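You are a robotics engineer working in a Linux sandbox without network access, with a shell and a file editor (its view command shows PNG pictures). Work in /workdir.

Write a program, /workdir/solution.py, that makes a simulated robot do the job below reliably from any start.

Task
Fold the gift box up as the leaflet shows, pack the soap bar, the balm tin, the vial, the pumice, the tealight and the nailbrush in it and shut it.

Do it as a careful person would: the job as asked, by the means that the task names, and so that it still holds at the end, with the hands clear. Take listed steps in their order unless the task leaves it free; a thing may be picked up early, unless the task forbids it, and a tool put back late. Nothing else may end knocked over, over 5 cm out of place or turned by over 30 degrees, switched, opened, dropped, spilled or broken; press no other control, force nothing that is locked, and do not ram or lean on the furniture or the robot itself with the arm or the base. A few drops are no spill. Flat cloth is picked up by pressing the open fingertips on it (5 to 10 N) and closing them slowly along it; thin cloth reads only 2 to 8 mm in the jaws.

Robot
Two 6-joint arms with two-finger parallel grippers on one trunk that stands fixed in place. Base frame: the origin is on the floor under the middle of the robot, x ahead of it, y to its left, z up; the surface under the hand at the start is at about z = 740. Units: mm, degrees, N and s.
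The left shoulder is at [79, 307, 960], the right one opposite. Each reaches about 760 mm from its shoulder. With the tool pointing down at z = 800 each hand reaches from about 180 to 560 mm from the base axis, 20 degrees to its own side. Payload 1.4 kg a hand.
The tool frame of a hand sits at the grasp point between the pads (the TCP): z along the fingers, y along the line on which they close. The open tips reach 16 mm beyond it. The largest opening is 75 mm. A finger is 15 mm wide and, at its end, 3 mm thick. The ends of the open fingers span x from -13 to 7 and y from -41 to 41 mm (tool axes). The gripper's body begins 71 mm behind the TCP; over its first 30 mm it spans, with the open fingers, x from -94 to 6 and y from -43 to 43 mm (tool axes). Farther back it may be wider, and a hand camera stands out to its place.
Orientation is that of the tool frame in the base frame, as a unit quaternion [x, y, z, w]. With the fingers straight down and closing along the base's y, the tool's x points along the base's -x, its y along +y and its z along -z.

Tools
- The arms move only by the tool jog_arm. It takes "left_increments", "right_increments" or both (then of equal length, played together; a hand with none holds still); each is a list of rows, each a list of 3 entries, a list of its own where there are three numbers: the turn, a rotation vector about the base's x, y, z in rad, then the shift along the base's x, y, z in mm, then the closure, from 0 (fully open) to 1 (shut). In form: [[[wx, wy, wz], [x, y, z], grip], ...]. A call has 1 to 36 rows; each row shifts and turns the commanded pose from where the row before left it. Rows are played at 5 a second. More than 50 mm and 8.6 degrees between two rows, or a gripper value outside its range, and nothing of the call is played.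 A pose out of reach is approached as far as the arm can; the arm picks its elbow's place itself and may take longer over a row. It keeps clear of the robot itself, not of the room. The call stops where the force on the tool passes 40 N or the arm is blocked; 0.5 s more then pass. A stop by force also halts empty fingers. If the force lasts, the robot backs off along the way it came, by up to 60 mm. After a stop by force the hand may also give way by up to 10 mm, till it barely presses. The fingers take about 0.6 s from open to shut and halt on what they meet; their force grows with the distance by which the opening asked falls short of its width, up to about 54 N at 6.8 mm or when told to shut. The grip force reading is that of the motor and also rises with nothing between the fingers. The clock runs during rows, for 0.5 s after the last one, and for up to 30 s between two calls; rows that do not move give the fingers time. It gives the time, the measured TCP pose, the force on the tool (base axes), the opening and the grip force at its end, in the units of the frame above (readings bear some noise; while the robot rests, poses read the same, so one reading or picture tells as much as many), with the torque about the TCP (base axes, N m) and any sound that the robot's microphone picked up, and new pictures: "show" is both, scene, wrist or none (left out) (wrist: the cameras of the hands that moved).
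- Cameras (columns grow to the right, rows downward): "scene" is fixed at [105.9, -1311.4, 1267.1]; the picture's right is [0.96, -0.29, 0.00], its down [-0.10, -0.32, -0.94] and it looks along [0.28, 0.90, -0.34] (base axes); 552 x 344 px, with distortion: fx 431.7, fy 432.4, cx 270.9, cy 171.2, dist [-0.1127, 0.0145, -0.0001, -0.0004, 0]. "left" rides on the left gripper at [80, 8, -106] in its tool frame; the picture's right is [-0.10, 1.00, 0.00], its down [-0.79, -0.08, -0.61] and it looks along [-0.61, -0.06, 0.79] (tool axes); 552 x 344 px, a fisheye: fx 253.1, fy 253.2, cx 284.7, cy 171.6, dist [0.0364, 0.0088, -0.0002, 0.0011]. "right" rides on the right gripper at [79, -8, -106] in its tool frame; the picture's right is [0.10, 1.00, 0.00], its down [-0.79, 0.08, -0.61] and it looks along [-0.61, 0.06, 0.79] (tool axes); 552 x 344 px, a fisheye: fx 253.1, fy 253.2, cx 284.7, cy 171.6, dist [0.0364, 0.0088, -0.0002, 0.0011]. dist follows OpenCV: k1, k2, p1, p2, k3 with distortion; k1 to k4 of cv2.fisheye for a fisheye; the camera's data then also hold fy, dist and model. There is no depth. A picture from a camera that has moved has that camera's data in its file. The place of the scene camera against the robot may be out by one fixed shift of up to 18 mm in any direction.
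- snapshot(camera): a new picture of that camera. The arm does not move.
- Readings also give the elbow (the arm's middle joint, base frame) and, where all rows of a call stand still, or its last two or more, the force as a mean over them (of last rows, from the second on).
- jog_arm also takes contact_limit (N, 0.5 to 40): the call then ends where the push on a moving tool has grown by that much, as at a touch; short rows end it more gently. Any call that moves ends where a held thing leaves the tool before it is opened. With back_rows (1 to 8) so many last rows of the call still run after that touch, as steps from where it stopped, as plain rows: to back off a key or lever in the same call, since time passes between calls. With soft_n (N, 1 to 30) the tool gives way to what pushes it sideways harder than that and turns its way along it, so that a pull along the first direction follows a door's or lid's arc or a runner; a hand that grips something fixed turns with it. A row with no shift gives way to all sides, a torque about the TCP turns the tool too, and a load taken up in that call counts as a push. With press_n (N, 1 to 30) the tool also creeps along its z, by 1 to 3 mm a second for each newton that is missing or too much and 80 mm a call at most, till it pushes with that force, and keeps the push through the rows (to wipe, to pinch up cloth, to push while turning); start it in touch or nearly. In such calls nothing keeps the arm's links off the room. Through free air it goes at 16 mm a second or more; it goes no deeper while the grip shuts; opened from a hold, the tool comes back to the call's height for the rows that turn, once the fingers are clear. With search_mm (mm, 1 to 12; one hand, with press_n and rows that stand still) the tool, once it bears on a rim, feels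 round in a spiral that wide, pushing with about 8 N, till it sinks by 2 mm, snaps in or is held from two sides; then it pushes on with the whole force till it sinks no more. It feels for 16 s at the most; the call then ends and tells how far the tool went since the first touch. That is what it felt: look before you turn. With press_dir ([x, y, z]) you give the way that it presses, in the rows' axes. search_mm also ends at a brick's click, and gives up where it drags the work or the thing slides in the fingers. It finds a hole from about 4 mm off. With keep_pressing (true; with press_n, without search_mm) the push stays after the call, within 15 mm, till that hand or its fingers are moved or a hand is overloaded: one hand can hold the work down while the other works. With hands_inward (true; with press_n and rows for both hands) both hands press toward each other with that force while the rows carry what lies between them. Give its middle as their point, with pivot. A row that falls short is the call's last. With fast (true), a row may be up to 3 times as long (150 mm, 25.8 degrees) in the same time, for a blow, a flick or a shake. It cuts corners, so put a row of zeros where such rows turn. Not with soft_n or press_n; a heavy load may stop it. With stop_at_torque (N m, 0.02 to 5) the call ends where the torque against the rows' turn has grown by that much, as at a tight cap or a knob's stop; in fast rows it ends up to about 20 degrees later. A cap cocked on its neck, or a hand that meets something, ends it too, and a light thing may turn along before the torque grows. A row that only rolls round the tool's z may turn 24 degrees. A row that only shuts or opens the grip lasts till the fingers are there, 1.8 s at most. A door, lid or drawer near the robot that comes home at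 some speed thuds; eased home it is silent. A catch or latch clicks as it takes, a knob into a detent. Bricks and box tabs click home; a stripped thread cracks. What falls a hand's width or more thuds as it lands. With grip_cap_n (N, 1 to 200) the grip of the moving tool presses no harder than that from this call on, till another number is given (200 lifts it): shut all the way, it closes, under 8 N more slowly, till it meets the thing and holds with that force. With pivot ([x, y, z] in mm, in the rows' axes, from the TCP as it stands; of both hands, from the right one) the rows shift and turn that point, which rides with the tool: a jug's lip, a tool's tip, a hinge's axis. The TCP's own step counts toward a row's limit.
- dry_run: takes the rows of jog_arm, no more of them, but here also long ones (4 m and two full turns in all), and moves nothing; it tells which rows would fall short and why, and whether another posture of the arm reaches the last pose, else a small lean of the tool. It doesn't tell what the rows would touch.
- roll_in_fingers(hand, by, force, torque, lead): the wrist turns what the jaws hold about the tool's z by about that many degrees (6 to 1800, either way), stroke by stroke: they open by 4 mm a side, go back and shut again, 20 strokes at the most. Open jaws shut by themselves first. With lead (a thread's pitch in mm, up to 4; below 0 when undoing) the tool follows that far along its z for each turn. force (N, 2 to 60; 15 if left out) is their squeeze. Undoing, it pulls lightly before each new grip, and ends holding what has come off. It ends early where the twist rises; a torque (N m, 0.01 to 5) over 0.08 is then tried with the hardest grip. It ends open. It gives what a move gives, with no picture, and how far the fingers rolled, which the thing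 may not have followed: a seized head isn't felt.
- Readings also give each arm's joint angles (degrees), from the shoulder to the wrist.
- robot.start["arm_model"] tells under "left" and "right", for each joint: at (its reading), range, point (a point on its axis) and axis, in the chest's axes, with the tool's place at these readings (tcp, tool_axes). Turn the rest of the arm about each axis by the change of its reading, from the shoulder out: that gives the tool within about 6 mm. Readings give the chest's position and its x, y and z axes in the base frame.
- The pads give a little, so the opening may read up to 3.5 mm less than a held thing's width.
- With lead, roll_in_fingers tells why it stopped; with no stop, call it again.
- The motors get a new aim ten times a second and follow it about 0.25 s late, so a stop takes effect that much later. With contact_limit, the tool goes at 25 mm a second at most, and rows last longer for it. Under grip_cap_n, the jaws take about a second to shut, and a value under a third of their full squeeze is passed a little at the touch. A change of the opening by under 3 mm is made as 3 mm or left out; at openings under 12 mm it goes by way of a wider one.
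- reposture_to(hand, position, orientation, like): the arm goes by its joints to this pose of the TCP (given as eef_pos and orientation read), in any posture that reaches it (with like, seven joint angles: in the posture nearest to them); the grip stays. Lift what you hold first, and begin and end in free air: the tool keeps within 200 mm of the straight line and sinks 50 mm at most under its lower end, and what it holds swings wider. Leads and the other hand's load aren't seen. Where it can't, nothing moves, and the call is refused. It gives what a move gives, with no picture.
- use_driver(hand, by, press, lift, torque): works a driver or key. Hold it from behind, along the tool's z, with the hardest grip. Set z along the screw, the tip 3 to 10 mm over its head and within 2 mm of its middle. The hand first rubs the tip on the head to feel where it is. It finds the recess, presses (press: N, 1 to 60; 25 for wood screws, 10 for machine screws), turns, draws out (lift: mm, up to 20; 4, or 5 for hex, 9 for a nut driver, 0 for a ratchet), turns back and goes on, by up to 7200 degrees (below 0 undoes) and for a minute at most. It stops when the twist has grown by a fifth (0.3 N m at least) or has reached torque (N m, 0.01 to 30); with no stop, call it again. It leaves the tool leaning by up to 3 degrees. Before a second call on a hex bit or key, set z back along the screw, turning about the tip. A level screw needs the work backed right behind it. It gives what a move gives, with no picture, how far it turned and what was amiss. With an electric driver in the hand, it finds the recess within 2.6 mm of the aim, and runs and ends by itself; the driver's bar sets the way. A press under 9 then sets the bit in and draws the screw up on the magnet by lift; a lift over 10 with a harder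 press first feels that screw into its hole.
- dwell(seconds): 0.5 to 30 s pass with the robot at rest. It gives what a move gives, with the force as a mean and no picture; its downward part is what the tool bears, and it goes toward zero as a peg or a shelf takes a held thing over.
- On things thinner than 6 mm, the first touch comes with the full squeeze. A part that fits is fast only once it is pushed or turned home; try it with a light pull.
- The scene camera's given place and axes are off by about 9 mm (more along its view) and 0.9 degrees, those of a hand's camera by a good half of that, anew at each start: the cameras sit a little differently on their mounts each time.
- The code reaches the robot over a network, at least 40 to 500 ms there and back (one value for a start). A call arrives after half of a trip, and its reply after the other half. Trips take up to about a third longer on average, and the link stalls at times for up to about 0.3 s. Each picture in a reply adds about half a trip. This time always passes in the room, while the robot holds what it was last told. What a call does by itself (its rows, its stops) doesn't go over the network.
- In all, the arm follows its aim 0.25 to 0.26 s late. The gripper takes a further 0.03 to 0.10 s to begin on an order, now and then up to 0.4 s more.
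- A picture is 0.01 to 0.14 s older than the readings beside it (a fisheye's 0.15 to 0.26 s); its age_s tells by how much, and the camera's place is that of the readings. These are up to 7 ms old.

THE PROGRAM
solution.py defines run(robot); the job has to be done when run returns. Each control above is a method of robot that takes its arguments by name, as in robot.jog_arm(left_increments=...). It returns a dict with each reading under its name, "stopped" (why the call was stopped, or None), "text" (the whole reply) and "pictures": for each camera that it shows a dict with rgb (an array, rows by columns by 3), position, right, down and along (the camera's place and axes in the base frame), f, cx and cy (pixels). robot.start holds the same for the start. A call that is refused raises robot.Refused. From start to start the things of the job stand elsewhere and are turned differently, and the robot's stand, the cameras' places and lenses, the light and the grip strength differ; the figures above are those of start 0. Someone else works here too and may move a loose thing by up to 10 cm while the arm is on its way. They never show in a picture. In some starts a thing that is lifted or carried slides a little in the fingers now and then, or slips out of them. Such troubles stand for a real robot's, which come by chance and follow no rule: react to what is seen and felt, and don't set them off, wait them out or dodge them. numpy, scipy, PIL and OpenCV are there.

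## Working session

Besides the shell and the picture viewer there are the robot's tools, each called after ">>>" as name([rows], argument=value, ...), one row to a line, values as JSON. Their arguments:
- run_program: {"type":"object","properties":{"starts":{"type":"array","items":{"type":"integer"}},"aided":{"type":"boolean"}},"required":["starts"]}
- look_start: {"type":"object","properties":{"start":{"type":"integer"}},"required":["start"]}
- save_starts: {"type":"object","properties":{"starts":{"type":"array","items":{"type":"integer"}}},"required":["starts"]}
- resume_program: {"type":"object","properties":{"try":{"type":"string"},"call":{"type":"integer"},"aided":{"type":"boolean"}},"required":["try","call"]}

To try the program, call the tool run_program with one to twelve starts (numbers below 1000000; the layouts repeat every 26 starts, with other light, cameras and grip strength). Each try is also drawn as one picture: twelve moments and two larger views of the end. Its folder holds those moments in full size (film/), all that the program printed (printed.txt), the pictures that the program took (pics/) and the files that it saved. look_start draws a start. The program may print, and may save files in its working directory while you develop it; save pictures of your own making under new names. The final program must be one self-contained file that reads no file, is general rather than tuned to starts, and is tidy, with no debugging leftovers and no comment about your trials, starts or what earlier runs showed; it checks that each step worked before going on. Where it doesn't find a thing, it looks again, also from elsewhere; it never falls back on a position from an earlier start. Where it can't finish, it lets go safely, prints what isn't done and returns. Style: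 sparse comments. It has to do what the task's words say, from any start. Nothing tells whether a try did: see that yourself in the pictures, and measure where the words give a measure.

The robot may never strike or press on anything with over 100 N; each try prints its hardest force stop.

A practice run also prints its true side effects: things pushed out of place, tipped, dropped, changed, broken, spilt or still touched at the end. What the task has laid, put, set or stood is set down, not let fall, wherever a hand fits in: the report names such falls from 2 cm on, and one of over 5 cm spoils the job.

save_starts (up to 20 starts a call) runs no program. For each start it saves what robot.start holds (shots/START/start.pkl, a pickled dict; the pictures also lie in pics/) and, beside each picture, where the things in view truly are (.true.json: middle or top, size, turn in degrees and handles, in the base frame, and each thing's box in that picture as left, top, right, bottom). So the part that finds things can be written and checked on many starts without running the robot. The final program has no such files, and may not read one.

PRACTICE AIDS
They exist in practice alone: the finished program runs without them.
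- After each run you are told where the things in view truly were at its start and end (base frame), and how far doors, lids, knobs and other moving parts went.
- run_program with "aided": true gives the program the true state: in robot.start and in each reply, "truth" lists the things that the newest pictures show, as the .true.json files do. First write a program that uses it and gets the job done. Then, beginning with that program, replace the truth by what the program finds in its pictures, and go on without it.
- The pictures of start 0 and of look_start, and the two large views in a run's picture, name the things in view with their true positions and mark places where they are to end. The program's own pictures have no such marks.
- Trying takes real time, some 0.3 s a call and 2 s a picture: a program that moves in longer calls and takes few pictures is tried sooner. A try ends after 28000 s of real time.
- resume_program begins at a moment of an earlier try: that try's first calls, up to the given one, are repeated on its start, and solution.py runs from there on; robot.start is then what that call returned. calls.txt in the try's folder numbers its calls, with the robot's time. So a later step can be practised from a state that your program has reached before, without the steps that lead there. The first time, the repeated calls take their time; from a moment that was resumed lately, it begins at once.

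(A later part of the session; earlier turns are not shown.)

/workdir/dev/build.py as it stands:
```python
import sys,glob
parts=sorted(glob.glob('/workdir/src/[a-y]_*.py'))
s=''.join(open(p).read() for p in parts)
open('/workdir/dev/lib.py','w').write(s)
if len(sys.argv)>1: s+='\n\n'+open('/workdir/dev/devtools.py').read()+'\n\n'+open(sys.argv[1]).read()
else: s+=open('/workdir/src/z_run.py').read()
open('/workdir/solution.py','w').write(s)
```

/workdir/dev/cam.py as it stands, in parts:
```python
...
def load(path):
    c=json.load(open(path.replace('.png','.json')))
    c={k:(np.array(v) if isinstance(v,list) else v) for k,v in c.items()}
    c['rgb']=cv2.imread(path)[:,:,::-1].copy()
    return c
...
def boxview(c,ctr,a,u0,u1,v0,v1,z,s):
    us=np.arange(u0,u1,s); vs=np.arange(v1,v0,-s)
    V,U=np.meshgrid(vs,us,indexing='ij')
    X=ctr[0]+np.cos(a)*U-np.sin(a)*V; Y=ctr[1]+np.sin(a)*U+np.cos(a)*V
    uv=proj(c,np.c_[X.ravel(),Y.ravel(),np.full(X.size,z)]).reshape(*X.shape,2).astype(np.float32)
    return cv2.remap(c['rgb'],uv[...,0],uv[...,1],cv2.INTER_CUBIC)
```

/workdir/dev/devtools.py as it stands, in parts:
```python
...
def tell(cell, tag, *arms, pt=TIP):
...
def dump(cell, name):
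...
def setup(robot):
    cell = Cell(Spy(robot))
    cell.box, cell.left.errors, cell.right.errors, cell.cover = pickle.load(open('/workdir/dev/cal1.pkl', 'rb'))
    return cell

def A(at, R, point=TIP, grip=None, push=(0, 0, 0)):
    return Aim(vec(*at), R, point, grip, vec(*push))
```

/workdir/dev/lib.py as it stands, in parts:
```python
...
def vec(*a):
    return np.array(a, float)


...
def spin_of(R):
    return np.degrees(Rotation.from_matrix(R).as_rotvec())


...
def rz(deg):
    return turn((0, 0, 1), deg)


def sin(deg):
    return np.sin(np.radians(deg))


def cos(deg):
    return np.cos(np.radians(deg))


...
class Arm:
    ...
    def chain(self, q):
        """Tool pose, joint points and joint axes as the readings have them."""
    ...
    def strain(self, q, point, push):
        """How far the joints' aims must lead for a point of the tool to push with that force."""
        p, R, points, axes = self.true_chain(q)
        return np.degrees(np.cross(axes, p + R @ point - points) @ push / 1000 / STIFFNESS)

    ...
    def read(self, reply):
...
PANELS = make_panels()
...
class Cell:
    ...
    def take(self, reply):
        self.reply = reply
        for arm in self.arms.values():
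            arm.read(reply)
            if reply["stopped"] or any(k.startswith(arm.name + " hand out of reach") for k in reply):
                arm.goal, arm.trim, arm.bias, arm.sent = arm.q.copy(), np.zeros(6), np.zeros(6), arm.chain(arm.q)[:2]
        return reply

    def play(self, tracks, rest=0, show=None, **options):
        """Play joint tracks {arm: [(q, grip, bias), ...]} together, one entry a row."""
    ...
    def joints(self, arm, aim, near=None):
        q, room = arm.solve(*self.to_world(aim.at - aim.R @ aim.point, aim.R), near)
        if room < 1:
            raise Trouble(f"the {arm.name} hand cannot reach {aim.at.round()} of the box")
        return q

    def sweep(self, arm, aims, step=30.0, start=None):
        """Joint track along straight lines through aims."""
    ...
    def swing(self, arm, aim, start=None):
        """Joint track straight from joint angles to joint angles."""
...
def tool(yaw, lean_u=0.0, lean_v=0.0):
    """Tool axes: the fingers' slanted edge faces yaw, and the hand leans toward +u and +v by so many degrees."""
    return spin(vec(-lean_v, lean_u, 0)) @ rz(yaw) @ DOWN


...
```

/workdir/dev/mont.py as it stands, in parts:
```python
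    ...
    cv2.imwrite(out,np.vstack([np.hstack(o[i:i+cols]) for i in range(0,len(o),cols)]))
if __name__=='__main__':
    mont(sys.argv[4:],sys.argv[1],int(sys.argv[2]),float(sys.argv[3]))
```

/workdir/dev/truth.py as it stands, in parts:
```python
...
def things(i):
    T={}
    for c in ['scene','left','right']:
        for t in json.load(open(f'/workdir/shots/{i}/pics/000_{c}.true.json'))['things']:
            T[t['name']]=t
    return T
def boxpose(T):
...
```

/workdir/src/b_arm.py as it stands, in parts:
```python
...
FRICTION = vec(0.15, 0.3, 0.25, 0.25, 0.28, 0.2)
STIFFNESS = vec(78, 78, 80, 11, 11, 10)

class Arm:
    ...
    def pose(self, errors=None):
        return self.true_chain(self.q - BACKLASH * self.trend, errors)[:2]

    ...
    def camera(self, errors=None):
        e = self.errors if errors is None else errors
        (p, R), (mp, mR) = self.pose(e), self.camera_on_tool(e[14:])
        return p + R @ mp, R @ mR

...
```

```bash
cd /workdir; sed -i 's/STIFFNESS = vec(78, 78, 80, 11, 11, 10)/STIFFNESS = vec(80, 80, 80, 10, 10, 10)/' src/b_arm.py
cat > dev/e2.py <<'E'
def run(robot):
    c = setup(robot); L, R = c.left, c.right
    RL = tool(-20, 0, 25); RR = tool(0, 0, -10); pt = vec(-0.5, -37.5, 16)
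    c.play({L: c.swing(L, A((0, 50, 60), RL, grip=1)), R: c.swing(R, A((0, -166, 60), RR, pt, 0))}, rest=1)
    c.play({L: c.sweep(L, [A((0, 50, 10), RL)], 15), R: c.sweep(R, [A((0, -166, 10), RR, pt)], 15)}, rest=1)
    c.play({L: c.sweep(L, [A((0, 50, 3), RL, push=(0, 0, -3)), A((0, 50, 3), RL, push=(0, -4, -24))], 5)}, rest=1); tell(c, 'down', L)
    N = 16
    c.play({R: c.sweep(R, [A((0, -166, 0), RR, pt, push=(0, 0, -1)), A((0, -156, 0), RR, pt, push=(0, 0, -1)), A((0, -156, 0), RR, pt, push=(0, N, -1))], 4)}, rest=1)
    aims = []
    for a in (5, 10, 15, 20, 25, 30, 35, 40):
        f = 6 * min(1, a / 15)
        aims.append(A((0, -106.4 - 49.6 * cos(a), 49.6 * sin(a)), RR, pt, push=(0, N * cos(a) + f * sin(a), f * cos(a) - N * sin(a))))
    c.play({R: c.sweep(R, aims, 3)}, rest=1); tell(c, f' up {a}', R, pt=pt)
    c.play({R: c.sweep(R, [A((0, -165, 22), RR, pt)], 6)}, rest=1); tell(c, f'off', R, pt=pt)
    c.play({R: c.sweep(R, [A((0, -164, 1), RR, pt)], 5)}, rest=1)
    def arc(a):
        r = 49.6 if a < 80 else 42
        f = 4.5 * 49.6 / r; n = max(0, 1 - a / 70) * 8
        return A((0, -106.4 - r * cos(a), r * sin(a) - (14 if a < 80 else 0)), RR, pt, grip=0 if a < 80 else 1, push=(0, f * sin(a) + n * cos(a), f * cos(a) - n * sin(a)))
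    c.play({R: c.sweep(R, [arc(a) for a in (25, 35, 50, 70)], 6)}, rest=1)
    c.play({R: c.sweep(R, [A((0, -145, 30), RR, pt), A((0, -145, 80), RR, pt), A((0, -150, 80), RR, grip=1), A((0, -150, 20), RR)], 20)}, rest=1); tell(c, 'closed', R)
    def arc(a):
        r = 40; f = 5
        return A((0, -106.4 - r * cos(a), r * sin(a)), RR, vec(-.5, 3, 16), push=(0, f * sin(a), f * cos(a)))
    for top, hold in ((100, 0), (100, 5), (100, 20), (130, 0), (130, 10), (150, 0), (150, 10), (170, 0), (170, 10)):
        c.play({R: c.sweep(R, [arc(a) for a in range(60, top + 1, 10)], 10)}, rest=1, show='both' if top > 140 and hold else None); tell(c, f'to {top}', R)
        if hold: c.take(c.robot.dwell(seconds=hold)); tell(c, f' held {hold}', R)
        c.play({R: c.sweep(R, [arc(a)._replace(push=vec(0, 0, 0)) for a in range(top - 10, 39, -15)] + [A((0, -152, 25), RR)], 15)}, rest=1); tell(c, ' rel', R)
    c.take(c.robot.dwell(seconds=30)); tell(c, 'dwell', L)
E
python dev/build.py dev/e2.py
```

```text
(no output)
```

>>> run_program(starts=[1], aided=true)

```text
start 1: the program ran to its end; ended at 165 s after 33 calls; force stops 0; side effects: gift box is still touched; gift box right side is still touched; picture: runs/014_start1/film.png
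truly, at the start (base frame, mm): gift box middle [362.0, -56.0, 741.0], turned -97.0 degrees; soap bar middle [357.0, 182.0, 757.0], turned -96.0 degrees; gift box inside top [364.0, -56.0, 743.0], turned -97.0 degrees; balm tin middle [440.0, 167.0, 757.0], turned -110.0 degrees; vial middle [524.0, 151.0, 757.0], turned -103.0 degrees; pumice middle [339.0, -346.0, 757.0], turned 59.0 degrees; tealight middle [418.0, -379.0, 756.0], turned 67.0 degrees; nailbrush middle [496.0, -413.0, 757.0], turned 73.0 degrees; yellow t-shirt middle [492.0, 481.0, 773.0], its own corners (two of the hem, then the upper outer ends) [[507.0, 525.0, 741.0], [512.0, 470.0, 741.0], [511.0, 382.0, 741.0], [441.0, 526.0, 741.0]], the middle of its top edge [490.0, 451.0, 797.0], 19% lying open; muslin middle [504.0, -653.0, 754.0], its own corners [[494.0, -583.0, 741.0], [440.0, -628.0, 741.0], [534.0, -691.0, 767.0], [579.0, -621.0, 741.0]], 22% lying open; brush board middle [418.0, -379.0, 744.0], turned 67.0 degrees; soap board middle [440.0, 167.0, 744.0], turned -100.0 degrees; gift box left front ear middle [276.0, 86.0, 741.0], turned to -0.0 degrees (shut 90.0, open 0.0); gift box left side middle [378.0, 74.0, 741.0], turned to 0.0 degrees (shut 90.0, open 0.0)
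truly, at the end (base frame, mm): gift box middle [363.0, -56.0, 741.0], turned -96.0 degrees; soap bar middle [357.0, 182.0, 757.0], turned -96.0 degrees; gift box inside top [364.0, -56.0, 743.0], turned -96.0 degrees; balm tin middle [440.0, 167.0, 757.0], turned -110.0 degrees; vial middle [524.0, 151.0, 757.0], turned -103.0 degrees; pumice middle [339.0, -346.0, 757.0], turned 59.0 degrees; tealight middle [418.0, -379.0, 756.0], turned 67.0 degrees; nailbrush middle [496.0, -413.0, 757.0], turned 73.0 degrees; gift box right side middle [348.0, -183.0, 754.0], turned to 29.9 degrees (shut 90.0, open 0.0); gift box left side middle [377.0, 74.0, 742.0], turned to 0.1 degrees (shut 90.0, open 0.0); gift box right front ear middle [247.0, -172.0, 753.0], turned to -0.8 degrees (shut 90.0, open 0.0); gift box right back ear middle [448.0, -194.0, 753.0], turned to -0.8 degrees (shut 90.0, open 0.0); gift box front wall middle [262.0, -45.0, 741.0], turned to 0.0 degrees (shut 90.0, open 0.0); gift box back wall middle [463.0, -67.0, 741.0], turned to 0.1 degrees (shut 90.0, open 0.0); gift box left front ear middle [275.0, 86.0, 742.0], turned to 0.0 degrees (shut 90.0, open 0.0); gift box left back ear middle [477.0, 63.0, 742.0], turned to 0.1 degrees (shut 90.0, open 0.0)
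truly, parts that move: gift box left front ear turns from 90 (shut) to 0 (open) degrees: -0 at the start, -0 to -0 on the way, 0 at the end; gift box left side turns from 90 (shut) to 0 (open) degrees: 0 at the start, 0 to 0.1 on the way, 0.1 at the end; gift box right side turns from 90 (shut) to 0 (open) degrees: 0 at the start, 0 to 137.3 on the way, 29.9 at the end; gift box right front ear turns from 90 (shut) to 0 (open) degrees: -0 at the start, -5.7 to -0 on the way, -0.8 at the end; gift box right back ear turns from 90 (shut) to 0 (open) degrees: 0 at the start, -5.7 to 0 on the way, -0.8 at the end; gift box front wall turns from 90 (shut) to 0 (open) degrees: -0 at the start, -0 to -0 on the way, 0 at the end; gift box back wall turns from 90 (shut) to 0 (open) degrees: -0 at the start, -0 to 0.1 on the way, 0.1 at the end; gift box left back ear turns from 90 (shut) to 0 (open) degrees: 0 at the start, 0 to 0.1 on the way, 0.1 at the end
-1.1] box[363. -55.  -6.] sideR=113.0
 rel t41 r tip[  -0.1 -151.8   24.3] lag[-0.1  0.2 -0.7] P[-0.3  0.5  0. ] box[363. -55.  -6.] sideR=65.2
to 100 t44 r tip[  4.1 -89.1  41.4] lag[ 4.2 13.3  2.6] P[-0.1  1.9 -0.1] box[363. -55.  -6.] sideR=115.6
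 held 20 t64 r tip[  4.2 -89.   41.4] lag[ 4.2 13.4  2.5] P[-0.1  1.9 -0. ] box[363. -55.  -6.] sideR=116.2
 rel t66 r tip[   0.  -149.4   24.1] lag[ 0.   2.6 -0.9] P[-0.2 -0.1  1.3] box[363. -55.  -6.] sideR=68.5
to 130 t69 r tip[  3.5 -75.9  32.7] lag[3.5 7.7 2.6] P[ 0.4  2.5 -4.3] box[363. -55.  -6.] sideR=136.0 bearR=-3.0 fearR=-3.0
 rel t72 r tip[   0.9 -149.7   25.5] lag[0.9 2.3 0.5] P[-0.2  0.3 -0.6] box[363. -55.  -6.] sideR=73.8 fearR=-1.3 bearR=-1.3
to 130 t75 r tip[  3.9 -73.3  34.5] lag[ 4.  10.3  4.4] P[ 0.5  2.2 -5.2] box[363. -55.  -6.] sideR=136.8 bearR=-4.3 fearR=-4.4
 held 10 t85 r tip[  3.7 -72.9  34.2] lag[ 3.8 10.7  4.1] P[ 0.6  2.1 -4.9] box[363. -55.  -6.] sideR=137.3 bearR=-5.7 fearR=-5.7
 rel t88 r tip[  -1.  -149.4   24.9] lag[-1.   2.6 -0.1] P[-0.   0.1  0.3] box[363. -55.  -6.] sideR=81.6 fearR=-0.8 bearR=-0.8
to 150 t91 r tip[  2.  -66.5  13.3] lag[ 2.   8.3 -6.1] P[ 0.2 -0.5  0.4] box[363. -55.  -6.] sideR=81.6 bearR=-0.8 fearR=-0.8
 rel t94 r tip[   1.5 -143.7   26.5] lag[1.5 8.3 1.5] P[ 0.2 -1.3 -0.9] box[363. -55.  -6.] sideR=32.2 fearR=-0.8 bearR=-0.8
to 150 t97 r tip[  2.9 -65.1  13.6] lag[ 2.9  9.7 -5.9] P[ 0.  -0.3  0.3] box[363. -55.  -6.] sideR=57.6 bearR=-0.8 fearR=-0.8
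 held 10 t108 r tip[  2.5 -64.   13.5] lag[ 2.5 10.7 -6. ] P[ 0.1 -0.5  0.8] box[363. -55.  -6.] sideR=57.6 bearR=-0.8 fearR=-0.8
 rel t111 r tip[   1.6 -143.9   25.1] lag[1.6 8.1 0.1] P[ 0.4 -1.2  0.1] box[363. -55.  -6.] sideR=30.3 fearR=-0.8 bearR=-0.8
to 170 t114 r tip[  1.3 -68.9   2.5] lag[ 1.4  1.1 -3.9] P[-0.   0.3 -2.8] box[363. -55.  -6.] sideR=55.5 bearR=-0.8 fearR=-0.8
 rel t117 r tip[   1.8 -143.6   25.6] lag[1.8 8.4 0.6] P[ 0.6 -1.2 -0.7] box[363. -55.  -6.] sideR=31.5 fearR=-0.8 bearR=-0.8
to 170 t121 r tip[  2.1 -68.2   2.3] lag[ 2.2  1.8 -4.1] P[ 0.   0.3 -2.8] box[363. -55.  -6.] sideR=54.4 bearR=-0.8 fearR=-0.8
 held 10 t132 r tip[  2.1 -68.2   2.3] lag[ 2.2  1.8 -4.1] P[ 0.   0.3 -2.8] box[363. -56.  -6.] sideR=54.4 bearR=-0.8 fearR=-0.8
 rel t135 r tip[   2.  -144.8   25.3] lag[2.  7.2 0.3] P[ 0.5 -1.  -0.2] box[363. -56.  -6.] sideR=29.9 fearR=-0.8 bearR=-0.8
dwell t165 l tip[-5.5 52.1 -0.3] lag[-5.5  2.1 -3.3] P[  0.   -3.7 -23.3] box[363. -56.  -6.] sideR=29.9 fearR=-0.8 bearR=-0.8
```

```bash
cd /workdir; head -13 runs/014_start1/printed.txt | cut -c1-230
```

```text
down t7 l tip[-5.  52.3 -0.2] lag[-5.   2.3 -3.2] P[ -0.1  -3.5 -21.8] box[362. -56.  -7.] 
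 up 40 t15 r tip[  -0.9 -143.6   24.8] lag[-0.9  0.8 -7.1] P[-0.2 15.8 -1.1] box[363. -55.  -6.] sideR=29.8
off t18 r tip[   0.7 -161.4   21.1] lag[ 0.7  3.6 -0.9] P[-0.1 -0.8  0.3] box[363. -55.  -6.] sideR=10.1
closed t27 r tip[  -2.7 -152.5   19.8] lag[-2.7 -2.5 -0.2] P[-0.2  0.8 -1.7] box[363. -55.  -6.] sideR=24.3
to 100 t29 r tip[ -2.5 -91.7  47.4] lag[-2.4 10.7  8.5] P[ 0.8  3.6 -4.5] box[363. -55.  -6.] sideR=109.1
 rel t31 r tip[   0.6 -150.1   26.7] lag[0.6 1.9 1.7] P[-0.1  0.4 -0.5] box[363. -55.  -6.] sideR=42.0
to 100 t34 r tip[  1.3 -91.   42.2] lag[ 1.4 11.4  3.4] P[ 0.3  2.4 -1.1] box[363. -55.  -6.] sideR=112.8
 held 5 t39 r tip[  1.3 -91.   42.2] lag[ 1.3 11.4  3.3] P[ 0.3  2.4 -1.1] box[363. -55.  -6.] sideR=113.0
 rel t41 r tip[  -0.1 -151.8   24.3] lag[-0.1  0.2 -0.7] P[-0.3  0.5  0. ] box[363. -55.  -6.] sideR=65.2
to 100 t44 r tip[  4.1 -89.1  41.4] lag[ 4.2 13.3  2.6] P[-0.1  1.9 -0.1] box[363. -55.  -6.] sideR=115.6
 held 20 t64 r tip[  4.2 -89.   41.4] lag[ 4.2 13.4  2.5] P[-0.1  1.9 -0. ] box[363. -55.  -6.] sideR=116.2
 rel t66 r tip[   0.  -149.4   24.1] lag[ 0.   2.6 -0.9] P[-0.2 -0.1  1.3] box[363. -55.  -6.] sideR=68.5
to 130 t69 r tip[  3.5 -75.9  32.7] lag[3.5 7.7 2.6] P[ 0.4  2.5 -4.3] box[363. -55.  -6.] sideR=136.0 bearR=-3.0 fearR=-3.0
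```

```bash
cd /workdir; cat > dev/e2.py <<'E'
def run(robot):
    c = setup(robot); L, R = c.left, c.right
    RL = tool(-20, -25, 25); RR = tool(0, -15, -10); pt = vec(6, -37.5, 16)
    U = 205; V = -101.7; W = 41.4
    c.play({L: c.swing(L, A((175, 10, 60), RL, grip=1)), R: c.swing(R, A((U, V - W - 10, 60), RR, pt, 0))}, rest=1)
    c.play({L: c.sweep(L, [A((175, 10, 12), RL)], 15), R: c.sweep(R, [A((U, V - W - 10, 10), RR, pt)], 15)}, rest=1)
    c.play({L: c.sweep(L, [A((175, 10, 5), RL, push=(0, 0, -3)), A((175, 10, 5), RL, push=(0, -5, -24))], 5)}, rest=1); tell(c, 'down', L)
    N = 16
    c.play({R: c.sweep(R, [A((U, V - W - 10, 0), RR, pt, push=(0, 0, -1)), A((U, V - W, 0), RR, pt, push=(0, 0, -1)), A((U, V - W, 0), RR, pt, push=(0, N, -1))], 4)}, rest=1)
    aims = []
    for a in (5, 10, 15, 20, 25, 30, 35):
        f = 6 * min(1, a / 15)
        aims.append(A((U, V - W * cos(a), W * sin(a)), RR, pt, push=(0, N * cos(a) + f * sin(a), f * cos(a) - N * sin(a))))
    c.play({R: c.sweep(R, aims, 3)}, rest=1); tell(c, f' up {a}', R, pt=pt)
    c.take(c.robot.dwell(seconds=4)); tell(c, f' held', R, pt=pt)
    c.play({R: c.sweep(R, [A((U, V - W - 8, 18), RR, pt)], 6)}, rest=1); tell(c, f'off', R, pt=pt)
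    c.play({R: c.sweep(R, [A((U, V - W - 8, 1), RR, pt)], 5)}, rest=1)
    def arc(a):
        f = 4.5; n = max(0, 1 - a / 70) * 8
        return A((U, V - W * cos(a), W * sin(a) - 14), RR, pt, push=(0, f * sin(a) + n * cos(a), f * cos(a) - n * sin(a)))
    c.play({R: c.sweep(R, [arc(a) for a in (25, 35, 50, 70, 85)], 6)}, rest=1)
    c.take(c.robot.dwell(seconds=4)); tell(c, f' held', R, pt=pt)
    c.play({R: c.sweep(R, [A((U, V - 40, 25), RR, pt), A((U, V - 40, 80), RR, pt), A((U, V - 45, 80), RR, grip=1), A((U, V - 45, 15), RR)], 20)}, rest=1); tell(c, 'closed', R)
    def arc(a, f=3):
        r = 28
        return A((U, V - r * cos(a), 1.5 + r * sin(a)), RR, vec(6, 3 if a < 150 else 0, 16), push=(0, f * sin(a), f * cos(a)))
    for top, hold, f in ((130, 6, 3), (150, 6, 4), (165, 6, 5), (175, 6, 8)):
        c.play({R: c.sweep(R, [arc(a) for a in range(60, top, 10)] + [arc(top, f)], 10)}, rest=1, show='both' if top > 170 else None); tell(c, f'to {top}', R)
        if hold: c.take(c.robot.dwell(seconds=hold)); tell(c, f' held {hold}', R)
        c.play({R: c.sweep(R, [arc(a, 0) for a in range(top - 10, 39, -15)] + [A((U, V - 42, 20), RR)], 15)}, rest=1); tell(c, ' rel', R)
    c.take(c.robot.dwell(seconds=30)); tell(c, 'dwell', L)
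E
python dev/build.py dev/e2.py
```

```text
(no output)
```

>>> run_program(starts=[1], aided=true)

```text
start 1: the program ran to its end; ended at 120 s after 24 calls; force stops 0; side effects: gift box lid is still touched; picture: runs/015_start1/film.png
truly, at the start (base frame, mm): gift box middle [362.0, -56.0, 741.0], turned -97.0 degrees; soap bar middle [357.0, 182.0, 757.0], turned -96.0 degrees; gift box inside top [364.0, -56.0, 743.0], turned -97.0 degrees; balm tin middle [440.0, 167.0, 757.0], turned -110.0 degrees; vial middle [524.0, 151.0, 757.0], turned -103.0 degrees; pumice middle [339.0, -346.0, 757.0], turned 59.0 degrees; tealight middle [418.0, -379.0, 756.0], turned 67.0 degrees; nailbrush middle [496.0, -413.0, 757.0], turned 73.0 degrees; yellow t-shirt middle [492.0, 481.0, 773.0], its own corners (two of the hem, then the upper outer ends) [[507.0, 525.0, 741.0], [512.0, 470.0, 741.0], [511.0, 382.0, 741.0], [441.0, 526.0, 741.0]], the middle of its top edge [490.0, 451.0, 797.0], 19% lying open; muslin middle [504.0, -653.0, 754.0], its own corners [[494.0, -583.0, 741.0], [440.0, -628.0, 741.0], [534.0, -691.0, 767.0], [579.0, -621.0, 741.0]], 22% lying open; brush board middle [418.0, -379.0, 744.0], turned 67.0 degrees; soap board middle [440.0, 167.0, 744.0], turned -100.0 degrees; gift box left front ear middle [276.0, 86.0, 741.0], turned to -0.0 degrees (shut 90.0, open 0.0); gift box left side middle [378.0, 74.0, 741.0], turned to 0.0 degrees (shut 90.0, open 0.0)
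truly, at the end (base frame, mm): gift box middle [361.0, -27.0, 741.0], turned -89.0 degrees; soap bar middle [350.0, 198.0, 757.0], turned -90.0 degrees; gift box inside top [362.0, -27.0, 743.0], turned -89.0 degrees; balm tin middle [435.0, 191.0, 757.0], turned -105.0 degrees; vial middle [519.0, 183.0, 757.0], turned -98.0 degrees; pumice middle [339.0, -346.0, 757.0], turned 59.0 degrees; tealight middle [418.0, -379.0, 756.0], turned 67.0 degrees; nailbrush middle [496.0, -413.0, 757.0], turned 73.0 degrees; gift box lid middle [558.0, -23.0, 741.0], turned to 0.0 degrees (shut 90.0, open 0.0); gift box back wall middle [462.0, -25.0, 741.0], turned to -0.0 degrees (shut 90.0, open 0.0); gift box right lid wing middle [563.0, -144.0, 741.0], turned to 0.0 degrees (shut 90.0, open 0.0); gift box right back ear middle [464.0, -156.0, 742.0], turned to 0.0 degrees (shut 90.0, open 0.0); gift box lid flap middle [649.0, -22.0, 742.0], turned to 0.1 degrees (shut 90.0, open 0.0); gift box left lid wing middle [559.0, 97.0, 742.0], turned to 0.3 degrees (shut 90.0, open 0.0); gift box left back ear middle [459.0, 106.0, 742.0], turned to 0.6 degrees (shut 90.0, open 0.0); gift box right side middle [363.0, -158.0, 742.0], turned to 0.0 degrees (shut 90.0, open 0.0)
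truly, parts that move: gift box left front ear turns from 90 (shut) to 0 (open) degrees: -0 at the start, -0 to -0 on the way, -0 at the end; gift box left side turns from 90 (shut) to 0 (open) degrees: 0 at the start, 0 to 0 on the way, 0 at the end; gift box lid turns from 90 (shut) to 0 (open) degrees: 0 at the start, 0 to 0.1 on the way, 0 at the end; gift box right lid wing turns from 90 (shut) to 0 (open) degrees: 0 at the start, -0.1 to 4.4 on the way, 0 at the end; gift box back wall turns from 90 (shut) to 0 (open) degrees: -0 at the start, -0 to -0 on the way, -0 at the end; gift box left lid wing turns from 90 (shut) to 0 (open) degrees: 0 at the start, 0 to 0.3 on the way, 0.3 at the end; gift box right back ear turns from 90 (shut) to 0 (open) degrees: 0 at the start, 0 to 0 on the way, 0 at the end; gift box lid flap turns from 90 (shut) to 0 (open) degrees: 0 at the start, 0 to 0.1 on the way, 0.1 at the end
down t9 l tip[173.3   8.8   6.8] lag[ 0.6  0.9 -0. ] P[-0.3  0.7  1. ] box[364. -57.  -7.]  STOP stopped in row 10 (left hand): the arm was blocked (hand on something outside); the commanded pose is now the measured one
 up 35 t17 r tip[198.7 -57.5  16.7] lag[-6.2 78.1 -7.1] P[-1.4  3.7  0.9] box[361. -26.   1.] wingR=0.3 wingL=0.3 bearL=0.7
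 held t21 r tip[198.7 -57.5  16.6] lag[-6.3 78.2 -7.1] P[-1.4  3.6  0.9] box[361. -26.   1.] wingR=0.3 wingL=0.3 bearL=0.7
off t25 r tip[ 204.2 -148.5   16.2] lag[-0.8  2.6 -1.8] P[ 0.1 -0.   0.4] box[361. -26.   1.] wingR=0.3 wingL=0.3 bearL=0.7
 held t34 r tip[207.4 -84.9  34.2] lag[ 2.4 20.4  6.9] P[-0.4  0.8  0.3] box[361. -26.   1.] wingR=0.3 wingL=0.3 bearL=0.7
closed t38 r tip[ 204.1 -146.3   14.5] lag[-0.9  0.4 -0.5] P[ 0.1  0.6 -1.1] box[361. -26.   1.] wingR=0.3 wingL=0.3 bearL=0.7
to 130 t41 r tip[206.3 -74.5  21.1] lag[-5.  12.3 -3. ] P[ 0.1 -0.3 -0.4] box[361. -26.   1.] wingR=0.3 wingL=0.3 bearL=0.7
 held 6 t47 r tip[206.2 -74.4  21. ] lag[-5.1 12.4 -3.1] P[ 0.1 -0.3 -0.4] box[361. -26.   1.] wingR=0.3 wingL=0.3 bearL=0.7
 rel t50 r tip[ 202.6 -141.6   16.1] lag[-2.4  2.1 -3.9] P[-0.6 -0.1  1.8] box[361. -26.   1.] wingR=0.3 wingL=0.3 bearL=0.7
to 150 t53 r tip[201.9 -68.5   6.7] lag[ -9.3   9.1 -10.5] P[ 0.3 -0.  -0.5] box[360. -26.   1.] wingR=0.3 wingL=0.3 bearL=0.7
 held 6 t60 r tip[202.1 -68.6   6.3] lag[ -9.1   9.  -10.9] P[ 0.3  0.  -0.5] box[360. -27.   1.] wingR=0.3 wingL=0.3 bearL=0.6
 rel t62 r tip[ 202.9 -142.9   16.9] lag[-2.1  0.8 -3.1] P[-0.1  0.1  0.9] box[360. -27.   1.] wingR=0.3 wingL=0.3 bearL=0.6
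to 165 t66 r tip[204.3 -71.2   4.7] lag[-7.   3.6 -5.7] P[ 0.6  0.4 -3.4] box[360. -27.   1.] wingL=0.3 bearL=0.6
 held 6 t73 r tip[204.2 -71.6   4.4] lag[-7.1  3.2 -6. ] P[ 0.5  0.5 -3.3] box[360. -27.   1.] wingL=0.3 bearL=0.6
 rel t76 r tip[ 203.3 -143.5   16.6] lag[-1.7  0.2 -3.4] P[ 0.1 -0.   0.7] box[360. -27.   1.] wingL=0.3 bearL=0.6
to 175 t80 r tip[205.4 -73.3   3.6] lag[-5.8  0.7 -2. ] P[ 1.   0.6 -8. ] box[360. -27.   1.] wingL=0.3 bearL=0.6
 held 6 t86 r tip[205.7 -73.2   3.7] lag[-5.6  0.8 -1.9] P[ 0.9  0.5 -7.9] box[360. -27.   1.] wingL=0.3 bearL=0.6
 rel t90 r tip[ 203.4 -144.    17.1] lag[-1.6 -0.3 -2.9] P[-0.1  0.   0.7] box[361. -27.   1.] wingL=0.3 bearL=0.6
dwell t120 l tip[170.6  11.4   6.4] lag[-2.2  3.5 -0.5] P[ 1.1 -0.8 -0.5] box[361. -27.   1.] wingL=0.3 bearL=0.6
```

```bash
cd /workdir; cat > dev/t11.py <<'E'
import sys,pickle; sys.path.insert(0,'/workdir/dev')
from lib import *
exec(open('/workdir/dev/devtools.py').read())
class Rb: start=pickle.load(open('/workdir/shots/1/start.pkl','rb')); Refused=Exception
c=setup(Rb); L,R=c.left,c.right
def off(arm,aim):
    q=c.joints(arm,aim); b=arm.strain(q,aim.point,rz(c.box[2])@aim.push)
    p0,R0=arm.chain(q)[:2]; p1,R1=arm.chain(q+b)[:2]
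    print(aim.at,aim.push,'bias',b,'dp',np.linalg.norm(p1-p0).round(1),'drot',np.linalg.norm(spin_of(R1@R0.T)).round(1))
off(L,A((0,50,3),tool(-20,0,25),push=(0,-4,-24)))
off(R,A((0,-156,0),tool(0,0,-10),vec(-.5,-37.5,16),push=(0,16,-1)))
for f in (12,16,20,24): off(L,A((175,10,5),tool(-20,-25,25),push=(0,-f/5,-f)))
c.play=None
t=c.sweep(L,[A((175,10,5),tool(-20,-25,25),push=(0,0,-3)),A((175,10,5),tool(-20,-25,25),push=(0,-5,-24))],5,start=(c.joints(L,A((175,10,12),tool(-20,-25,25))),1,np.zeros(6)))
print(len(t))
E
python dev/t11.py; sed -n 1,5p runs/015_start1/calls.txt | cut -c1-300
```

```text
[ 0. 50.  3.] [  0.  -4. -24.] bias [ 1.1  6.7  3.1 -1.2  7.  -1.5] dp 77.1 drot 10.8
[   0. -156.    0.] [ 0. 16. -1.] bias [  3.3  -0.8  -1.8  -9.  -15.5   3.9] dp 82.1 drot 18.8
[175.  10.   5.] [  0.   -2.4 -12. ] bias [ 0.9  4.8  2.6  5.8  0.2 -0.2] dp 89.3 drot 13.2
[175.  10.   5.] [  0.   -3.2 -16. ] bias [ 1.3  6.4  3.5  7.7  0.3 -0.3] dp 118.1 drot 17.6
[175.  10.   5.] [  0.  -4. -20.] bias [ 1.6  8.   4.4  9.7  0.4 -0.4] dp 146.4 drot 22.0
[175.  10.   5.] [  0.   -4.8 -24. ] bias [ 1.9  9.6  5.3 11.6  0.5 -0.4] dp 174.1 drot 26.4
9
1 4.2 s jog_arm
2 5.8 s jog_arm
3 8.9 s jog_arm
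4 13.2 s jog_arm
5 16.8 s jog_arm
```

```bash
cd /workdir; cat > dev/e3.py <<'E'
def run(robot):
    c = setup(robot); L, R = c.left, c.right
    shots = []
    RR = tool(90, 0, -35)
    c.play({R: c.swing(R, A((-20, -40, 110), RR, grip=0))}, rest=1)
    for yaw, g in ((-90, 0), (0, 0), (0, 1), (45, 0.5)):
        for Rr, at in ((tool(-90, 0, -75), (0, -110, 150)),):
            try:
                c.play({L: c.swing(L, A((0, 170, 40), tool(yaw), grip=g))}, rest=3)
            except Trouble as e: print(e); continue
            for Rr, at in ((tool(0, -70, -50), (-60, -20, 170)), (tool(70, 0, -75), (0, -40, 200))):
                try: c.play({R: c.swing(R, A(at, Rr, grip=0))}, rest=3)
                except Trouble as e: print(e); continue
                r = c.play({R: []}, rest=1, show='both'); tell(c, 'shot', L, R)
                shots.append((r['pictures']['right'], r['pictures']['scene'], L.pose(), L.width, R.camera(), L.q.copy()))
    pickle.dump(shots, open('shots.pkl', 'wb'))
    c.play({R: c.swing(R, A((0, -250, 150), tool(0), grip=0))}, rest=1)
    for at, RL in (((175, 10, 5), tool(-20, -25, 25)), ((0, 30, 3), tool(-20, 0, 10))):
        c.play({L: c.swing(L, A(vec(*at) + (0, 0, 40), RL, grip=1))}, rest=1)
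        c.play({L: c.sweep(L, [A(at, RL, push=(0, 0, -3))], 10)}, rest=1)
        for f in range(12, 38, 2):
            t = c.sweep(L, [A(at, RL, push=(0, 0, -f))], 10); q, _, b = t[-1]
            dp = np.linalg.norm(L.chain(q + b)[0] - L.chain(q)[0])
            c.play({L: t}, rest=3); print(f, dp.round(), np.abs(b).max().round(1), L.force, c.reply['stopped'])
            if c.reply['stopped']: break
        c.play({L: c.sweep(L, [A(at, RL), A(vec(*at) + (0, 0, 40), RL)], 10)}, rest=1)
E
python dev/build.py dev/e3.py
```

```text
(no output)
```

>>> run_program(starts=[1], aided=true)

```text
start 1: the program ran to its end; ended at 53 s after 28 calls; force stops 0; side effects: none; picture: runs/016_start1/film.png
truly, at the start (base frame, mm): gift box middle [362.0, -56.0, 741.0], turned -97.0 degrees; soap bar middle [357.0, 182.0, 757.0], turned -96.0 degrees; gift box inside top [364.0, -56.0, 743.0], turned -97.0 degrees; balm tin middle [440.0, 167.0, 757.0], turned -110.0 degrees; vial middle [524.0, 151.0, 757.0], turned -103.0 degrees; pumice middle [339.0, -346.0, 757.0], turned 59.0 degrees; tealight middle [418.0, -379.0, 756.0], turned 67.0 degrees; nailbrush middle [496.0, -413.0, 757.0], turned 73.0 degrees; yellow t-shirt middle [492.0, 481.0, 773.0], its own corners (two of the hem, then the upper outer ends) [[507.0, 525.0, 741.0], [512.0, 470.0, 741.0], [511.0, 382.0, 741.0], [441.0, 526.0, 741.0]], the middle of its top edge [490.0, 451.0, 797.0], 19% lying open; muslin middle [504.0, -653.0, 754.0], its own corners [[494.0, -583.0, 741.0], [440.0, -628.0, 741.0], [534.0, -691.0, 767.0], [579.0, -621.0, 741.0]], 22% lying open; brush board middle [418.0, -379.0, 744.0], turned 67.0 degrees; soap board middle [440.0, 167.0, 744.0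], turned -100.0 degrees; gift box left front ear middle [276.0, 86.0, 741.0], turned to -0.0 degrees (shut 90.0, open 0.0); gift box left side middle [378.0, 74.0, 741.0], turned to 0.0 degrees (shut 90.0, open 0.0)
truly, at the end (base frame, mm): gift box middle [365.0, -58.0, 741.0], turned -97.0 degrees; soap bar middle [357.0, 182.0, 757.0], turned -96.0 degrees; gift box inside top [367.0, -58.0, 743.0], turned -97.0 degrees; balm tin middle [440.0, 167.0, 757.0], turned -110.0 degrees; vial middle [524.0, 151.0, 757.0], turned -103.0 degrees; pumice middle [339.0, -346.0, 757.0], turned 59.0 degrees; tealight middle [418.0, -379.0, 756.0], turned 67.0 degrees; nailbrush middle [496.0, -413.0, 757.0], turned 73.0 degrees; gift box left side middle [380.0, 72.0, 742.0], turned to 0.0 degrees (shut 90.0, open 0.0); gift box front wall middle [265.0, -46.0, 742.0], turned to 0.0 degrees (shut 90.0, open 0.0); gift box back wall middle [466.0, -70.0, 742.0], turned to 0.0 degrees (shut 90.0, open 0.0); gift box wall top middle [237.0, -43.0, 742.0], turned to -0.0 degrees (shut 90.0, open 0.0); gift box left front ear middle [279.0, 84.0, 742.0], turned to 0.0 degrees (shut 90.0, open 0.0); gift box left back ear middle [480.0, 60.0, 742.0], turned to 0.0 degrees (shut 90.0, open 0.0); gift box inner wall middle [210.0, -40.0, 742.0], turned to -0.0 degrees (shut 90.0, open 0.0); gift box right side middle [350.0, -188.0, 742.0], turned to 0.0 degrees (shut 90.0, open 0.0)
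truly, parts that move: gift box left front ear turns from 90 (shut) to 0 (open) degrees: -0 at the start, -0 to -0 on the way, 0 at the end; gift box left side turns from 90 (shut) to 0 (open) degrees: 0 at the start, 0 to 0 on the way, 0 at the end; gift box right side turns from 90 (shut) to 0 (open) degrees: 0 at the start, 0 to 0 on the way, 0 at the end; gift box front wall turns from 90 (shut) to 0 (open) degrees: -0 at the start, -0 to -0 on the way, 0 at the end; gift box right front ear turns from 90 (shut) to 0 (open) degrees: -0 at the start, -0 to -0 on the way, -0 at the end; gift box wall top turns from 90 (shut) to 0 (open) degrees: -0 at the start, -0 to -0 on the way, -0 at the end; gift box back wall turns from 90 (shut) to 0 (open) degrees: -0 at the start, -0.1 to -0 on the way, 0 at the end; gift box inner wall turns from 90 (shut) to 0 (open) degrees: -0 at the start, -0 to -0 on the way, -0 at the end
the right hand cannot reach [-60. -20. 170.] of the box
the right hand cannot reach [  0. -40. 200.] of the box
the right hand cannot reach [-60. -20. 170.] of the box
the right hand cannot reach [  0. -40. 200.] of the box
the right hand cannot reach [-60. -20. 170.] of the box
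the right hand cannot reach [  0. -40. 200.] of the box
the right hand cannot reach [-60. -20. 170.] of the box
the right hand cannot reach [  0. -40. 200.] of the box
12 98.0 7.3 [-3.5  2.8 14.6] None
14 114.0 8.5 [-0.1  0.  16.6] None
16 130.0 9.7 [ 0.3  0.1 19. ] None
18 145.0 10.9 [-1.9  1.7 20.1] None
20 160.0 12.1 [-0.9  1.2 21.6] stopped in row 4 (left hand): the arm was blocked (hand on something outside); the commanded pose is now the measured one
12 41.0 3.6 [-0.2  0.3 16.6] None
14 48.0 4.2 [ 1.3 -0.5 19.8] None
16 54.0 4.8 [ 0.9 -0.1 21.2] None
18 61.0 5.5 [ 0.9 -0.4 23.7] None
20 68.0 6.1 [-0.1  1.1 24.4] None
22 74.0 6.7 [ 0.5  0.3 26.3] None
24 81.0 7.3 [ 0.7  0.1 28.1] None
26 88.0 7.9 [ 1.3 -0.3 30.1] None
28 94.0 8.5 [ 0.9 -0.7 31.1] None
30 101.0 9.1 [ 0.8 -0.  32.9] None
32 108.0 9.7 [ 0.6 -0.3 34.8] stopped in row 4 (left hand): the arm was blocked (hand on something outside); the commanded pose is now the measured one
```

```bash
cd /workdir; cat dev/cam.py dev/truth.py; python - <<'E'
import sys; sys.path.insert(0,'dev')
import numpy as np, json, glob
from truth import *
for i in range(26):
    T=things(i); b=T['gift box']; x,y=b['centre'][:2]; a=b['yaw']+90; c,s=np.cos(np.radians(a)),np.sin(np.radians(a))
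    out=[]
    for n in ('soap board','brush board'):
        if n in T:
            t=T[n]; k=np.radians(t['yaw']); R=np.array([[np.cos(k),-np.sin(k)],[np.sin(k),np.cos(k)]])
            P=np.array([[p,q] for p in (-60,60) for q in (-130,130)])@R.T+t['centre'][:2]-[x,y]
            P=P@np.array([[c,-s],[s,c]]); P=P[np.argsort(abs(P[:,1]))[:2]]; out.append(str(P.round().astype(int).tolist()))
    print(i,x,y,a,'edge x',round(x-180.5*c+95*abs(s)),*out,[n for n in T if 'gift' not in n and n not in('soap board','brush board','soap bar','vial','balm tin','pumice','tealight','nailbrush','yellow t-shirt','muslin')])
E
```

```text
import numpy as np, cv2, json
def load(path):
    c=json.load(open(path.replace('.png','.json')))
    c={k:(np.array(v) if isinstance(v,list) else v) for k,v in c.items()}
    c['rgb']=cv2.imread(path)[:,:,::-1].copy()
    return c
def Rc(c): return np.array([c['right'],c['down'],c['along']]).T
def proj_cam(c,X):
    X=np.atleast_2d(X)
    d=c['dist']
    if c['model']=='fisheye':
        r=np.hypot(X[:,0],X[:,1])+1e-9; t=np.arctan2(r,X[:,2])
        td=t*(1+d[0]*t**2+d[1]*t**4+d[2]*t**6+d[3]*t**8)
        x,y=X[:,0]/r*td,X[:,1]/r*td
    else:
        a,b=X[:,0]/X[:,2],X[:,1]/X[:,2]; r2=a*a+b*b
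        k=1+d[0]*r2+d[1]*r2**2+d[4]*r2**3
        x=a*k+2*d[2]*a*b+d[3]*(r2+2*a*a); y=b*k+d[2]*(r2+2*b*b)+2*d[3]*a*b
    return np.c_[c['f']*x+c['cx'],c['fy']*y+c['cy']]
def proj(c,P): return proj_cam(c,(np.atleast_2d(P)-c['position'])@Rc(c))
def rays_cam(c,uv):
    uv=np.atleast_2d(uv).astype(float)
    K=np.array([[c['f'],0,c['cx']],[0,c['fy'],c['cy']],[0,0,1]])
    if c['model']=='fisheye':
        x=(uv[:,0]-c['cx'])/c['f'];y=(uv[:,1]-c['cy'])/c['fy'];td=np.hypot(x,y)+1e-9;t=td.copy();d=c['dist']
        for _ in range(10): t=td/(1+d[0]*t**2+d[1]*t**4+d[2]*t**6+d[3]*t**8)
        return np.c_[x/td*np.sin(t),y/td*np.sin(t),np.cos(t)]
    n=cv2.undistortPoints(uv[:,None],K,c['dist'])[:,0]
    v=np.c_[n,np.ones(len(n))]
    return v/np.linalg.norm(v,axis=1)[:,None]
def rays(c,uv): return rays_cam(c,uv)@Rc(c).T
def onz(c,uv,z):
    r=rays(c,uv); return c['position']+r*((z-c['position'][2])/r[:,2])[:,None]
def topview(c,x0,x1,y0,y1,z,s):
    xs=np.arange(x1,x0,-s); ys=np.arange(y1,y0,-s)
    X,Y=np.meshgrid(xs,ys,indexing='ij')
    uv=proj(c,np.c_[X.ravel(),Y.ravel(),np.full(X.size,z)]).reshape(*X.shape,2).astype(np.float32)
    return cv2.remap(c['rgb'],uv[...,0],uv[...,1],cv2.INTER_CUBIC)
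def boxview(c,ctr,a,u0,u1,v0,v1,z,s):
    us=np.arange(u0,u1,s); vs=np.arange(v1,v0,-s)
    V,U=np.meshgrid(vs,us,indexing='ij')
    X=ctr[0]+np.cos(a)*U-np.sin(a)*V; Y=ctr[1]+np.sin(a)*U+np.cos(a)*V
    uv=proj(c,np.c_[X.ravel(),Y.ravel(),np.full(X.size,z)]).reshape(*X.shape,2).astype(np.float32)
    return cv2.remap(c['rgb'],uv[...,0],uv[...,1],cv2.INTER_CUBIC)
import json,numpy as np
def things(i):
    T={}
    for c in ['scene','left','right']:
        for t in json.load(open(f'/workdir/shots/{i}/pics/000_{c}.true.json'))['things']:
            T[t['name']]=t
    return T
def boxpose(T):
    b=T['gift box']; a=np.radians(b['yaw']+90)
    ax=[]
    for n,t in T.items():
        if 'axis' in t:
            d=np.arctan2(t['axis'][1],t['axis'][0])-a
            ax.append((d+np.pi/4)%(np.pi/2)-np.pi/4)
    if ax: a+=np.mean(ax)
    return np.array(b['centre'][:2]),a
0 391.0 -101.0 0.0 edge x 210 []
1 362.0 -56.0 -7.0 edge x 194 [[177, 164], [-83, 178]] [[-13, -220], [236, -292]] []
2 376.0 -50.0 -12.0 edge x 219 [[-21, 177], [-127, 234]] []
3 342.0 39.0 21.0 edge x 208 [[338, 112], [101, 217]] [[-56, -211], [-114, -316]] []
4 337.0 56.0 17.0 edge x 192 []
5 379.0 -36.0 -32.0 edge x 276 []
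6 379.0 0.0 -10.0 edge x 218 [[42, 230], [-25, 330]] [[60, -156], [320, -174]] []
7 330.0 44.0 -23.0 edge x 201 []
8 401.0 -133.0 16.0 edge x 254 [[151, 213], [32, 221]] []
9 317.0 -169.0 -9.0 edge x 154 [[184, 242], [-70, 296]] []
10 361.0 -64.0 -2.0 edge x 184 []
11 430.0 -66.0 -15.0 edge x 280 [[-150, 154], [100, 226]] []
12 364.0 -45.0 11.0 edge x 205 []
13 460.0 27.0 29.0 edge x 348 [[362, 99], [123, 200]] [[70, -271], [-188, -303]] []
14 428.0 -20.0 5.0 edge x 256 [[115, 184], [9, 240]] [[105, -160], [-139, -249]] []
15 404.0 -22.0 3.0 edge x 229 [[-67, -224], [-152, -309]] []
16 340.0 -57.0 -4.0 edge x 167 [[141, 203], [218, 295]] [[265, -158], [15, -230]] []
17 390.0 77.0 4.0 edge x 217 []
18 337.0 -144.0 3.0 edge x 162 [[184, 252], [-65, 328]] []
19 340.0 47.0 3.0 edge x 165 []
20 378.0 -129.0 1.0 edge x 199 [[-32, 238], [222, 292]] []
21 390.0 -24.0 15.0 edge x 240 []
22 389.0 -46.0 16.0 edge x 242 []
23 365.0 58.0 -14.0 edge x 213 [[218, -158], [101, -181]] []
24 333.0 -167.0 -13.0 edge x 178 [[8, 245], [-57, 346]] [[116, -152], [51, -252]] []
25 362.0 -16.0 17.0 edge x 217 []
```

```bash
cd /workdir; cat > dev/lay.py <<'E'
import sys; sys.path.insert(0,'/workdir/dev')
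import numpy as np, cv2, pickle
from truth import *
from cam import *
SETS=(('soap bar','balm tin','vial'),('pumice','tealight','nailbrush'))
def layout(i):
    T=things(i); ctr,a=boxpose(T); L=dict(box=np.r_[ctr,np.degrees(a)],items={},boards=[])
    for S,bn in zip(SETS,('soap board','brush board')):
        P=np.array([T[n]['centre'][:2] for n in S if n in T])
        for n in S:
            if n in T: L['items'][n]=np.r_[T[n]['centre'][:2],T[n]['yaw']]
        if bn in T: L['boards'].append(np.r_[T[bn]['centre'][:2],T[bn]['yaw']+90])
        elif len(P)==3:
            d=P[:,None]-P[None]; n=np.linalg.norm(d,axis=2); k=np.unravel_index(n.argmax(),n.shape)
            L['boards'].append(np.r_[P.mean(0),np.degrees(np.arctan2(d[k][1],d[k][0]))])
        else: print(i,'missing',S,len(P))
    return L
if __name__=='__main__':
    import lib
    ims=[]; all={}
    for i in range(26):
        L=all[i]=layout(i); ctr,a=L['box'][:2],np.radians(L['box'][2]); s=3.0
        c=load(f'/workdir/shots/{i}/pics/000_scene.png')
        im=boxview(c,ctr,a,-300,520,-400,400,740,s)[:,:,::-1].copy()
        px=lambda P:np.c_[(P[:,0]+300)/s,(400-P[:,1])/s].round().astype(np.int32)
        B=np.array([[np.cos(a),-np.sin(a)],[np.sin(a),np.cos(a)]])
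        for n,(_,_,_,o) in lib.PANELS.items(): cv2.polylines(im,[px(o)],True,(0,0,200),1)
        for x,y,k in L['boards']:
            k=np.radians(k); R=np.array([[np.cos(k),-np.sin(k)],[np.sin(k),np.cos(k)]])
            cv2.polylines(im,[px((np.array([[-130,-60],[130,-60],[130,60],[-130,60]])@R.T+[x,y]-ctr)@B)],True,(0,120,0),1)
        cv2.polylines(im,[px((np.array([[155,420],[155,-420]])-ctr)@B)],False,(0,255,255),1)
        cv2.putText(im,str(i),(3,16),0,0.6,(0,0,0),4);cv2.putText(im,str(i),(3,16),0,0.6,(0,255,255),1)
        ims.append(im)
    pickle.dump(all,open('/workdir/dev/layouts.pkl','wb'))
    ims+= [ims[0]*0]*4
    cv2.imwrite('/workdir/tmp/m.png',np.vstack([np.hstack(ims[k:k+6]) for k in range(0,30,6)]))
E
python dev/lay.py
```

```text
(no output)
```

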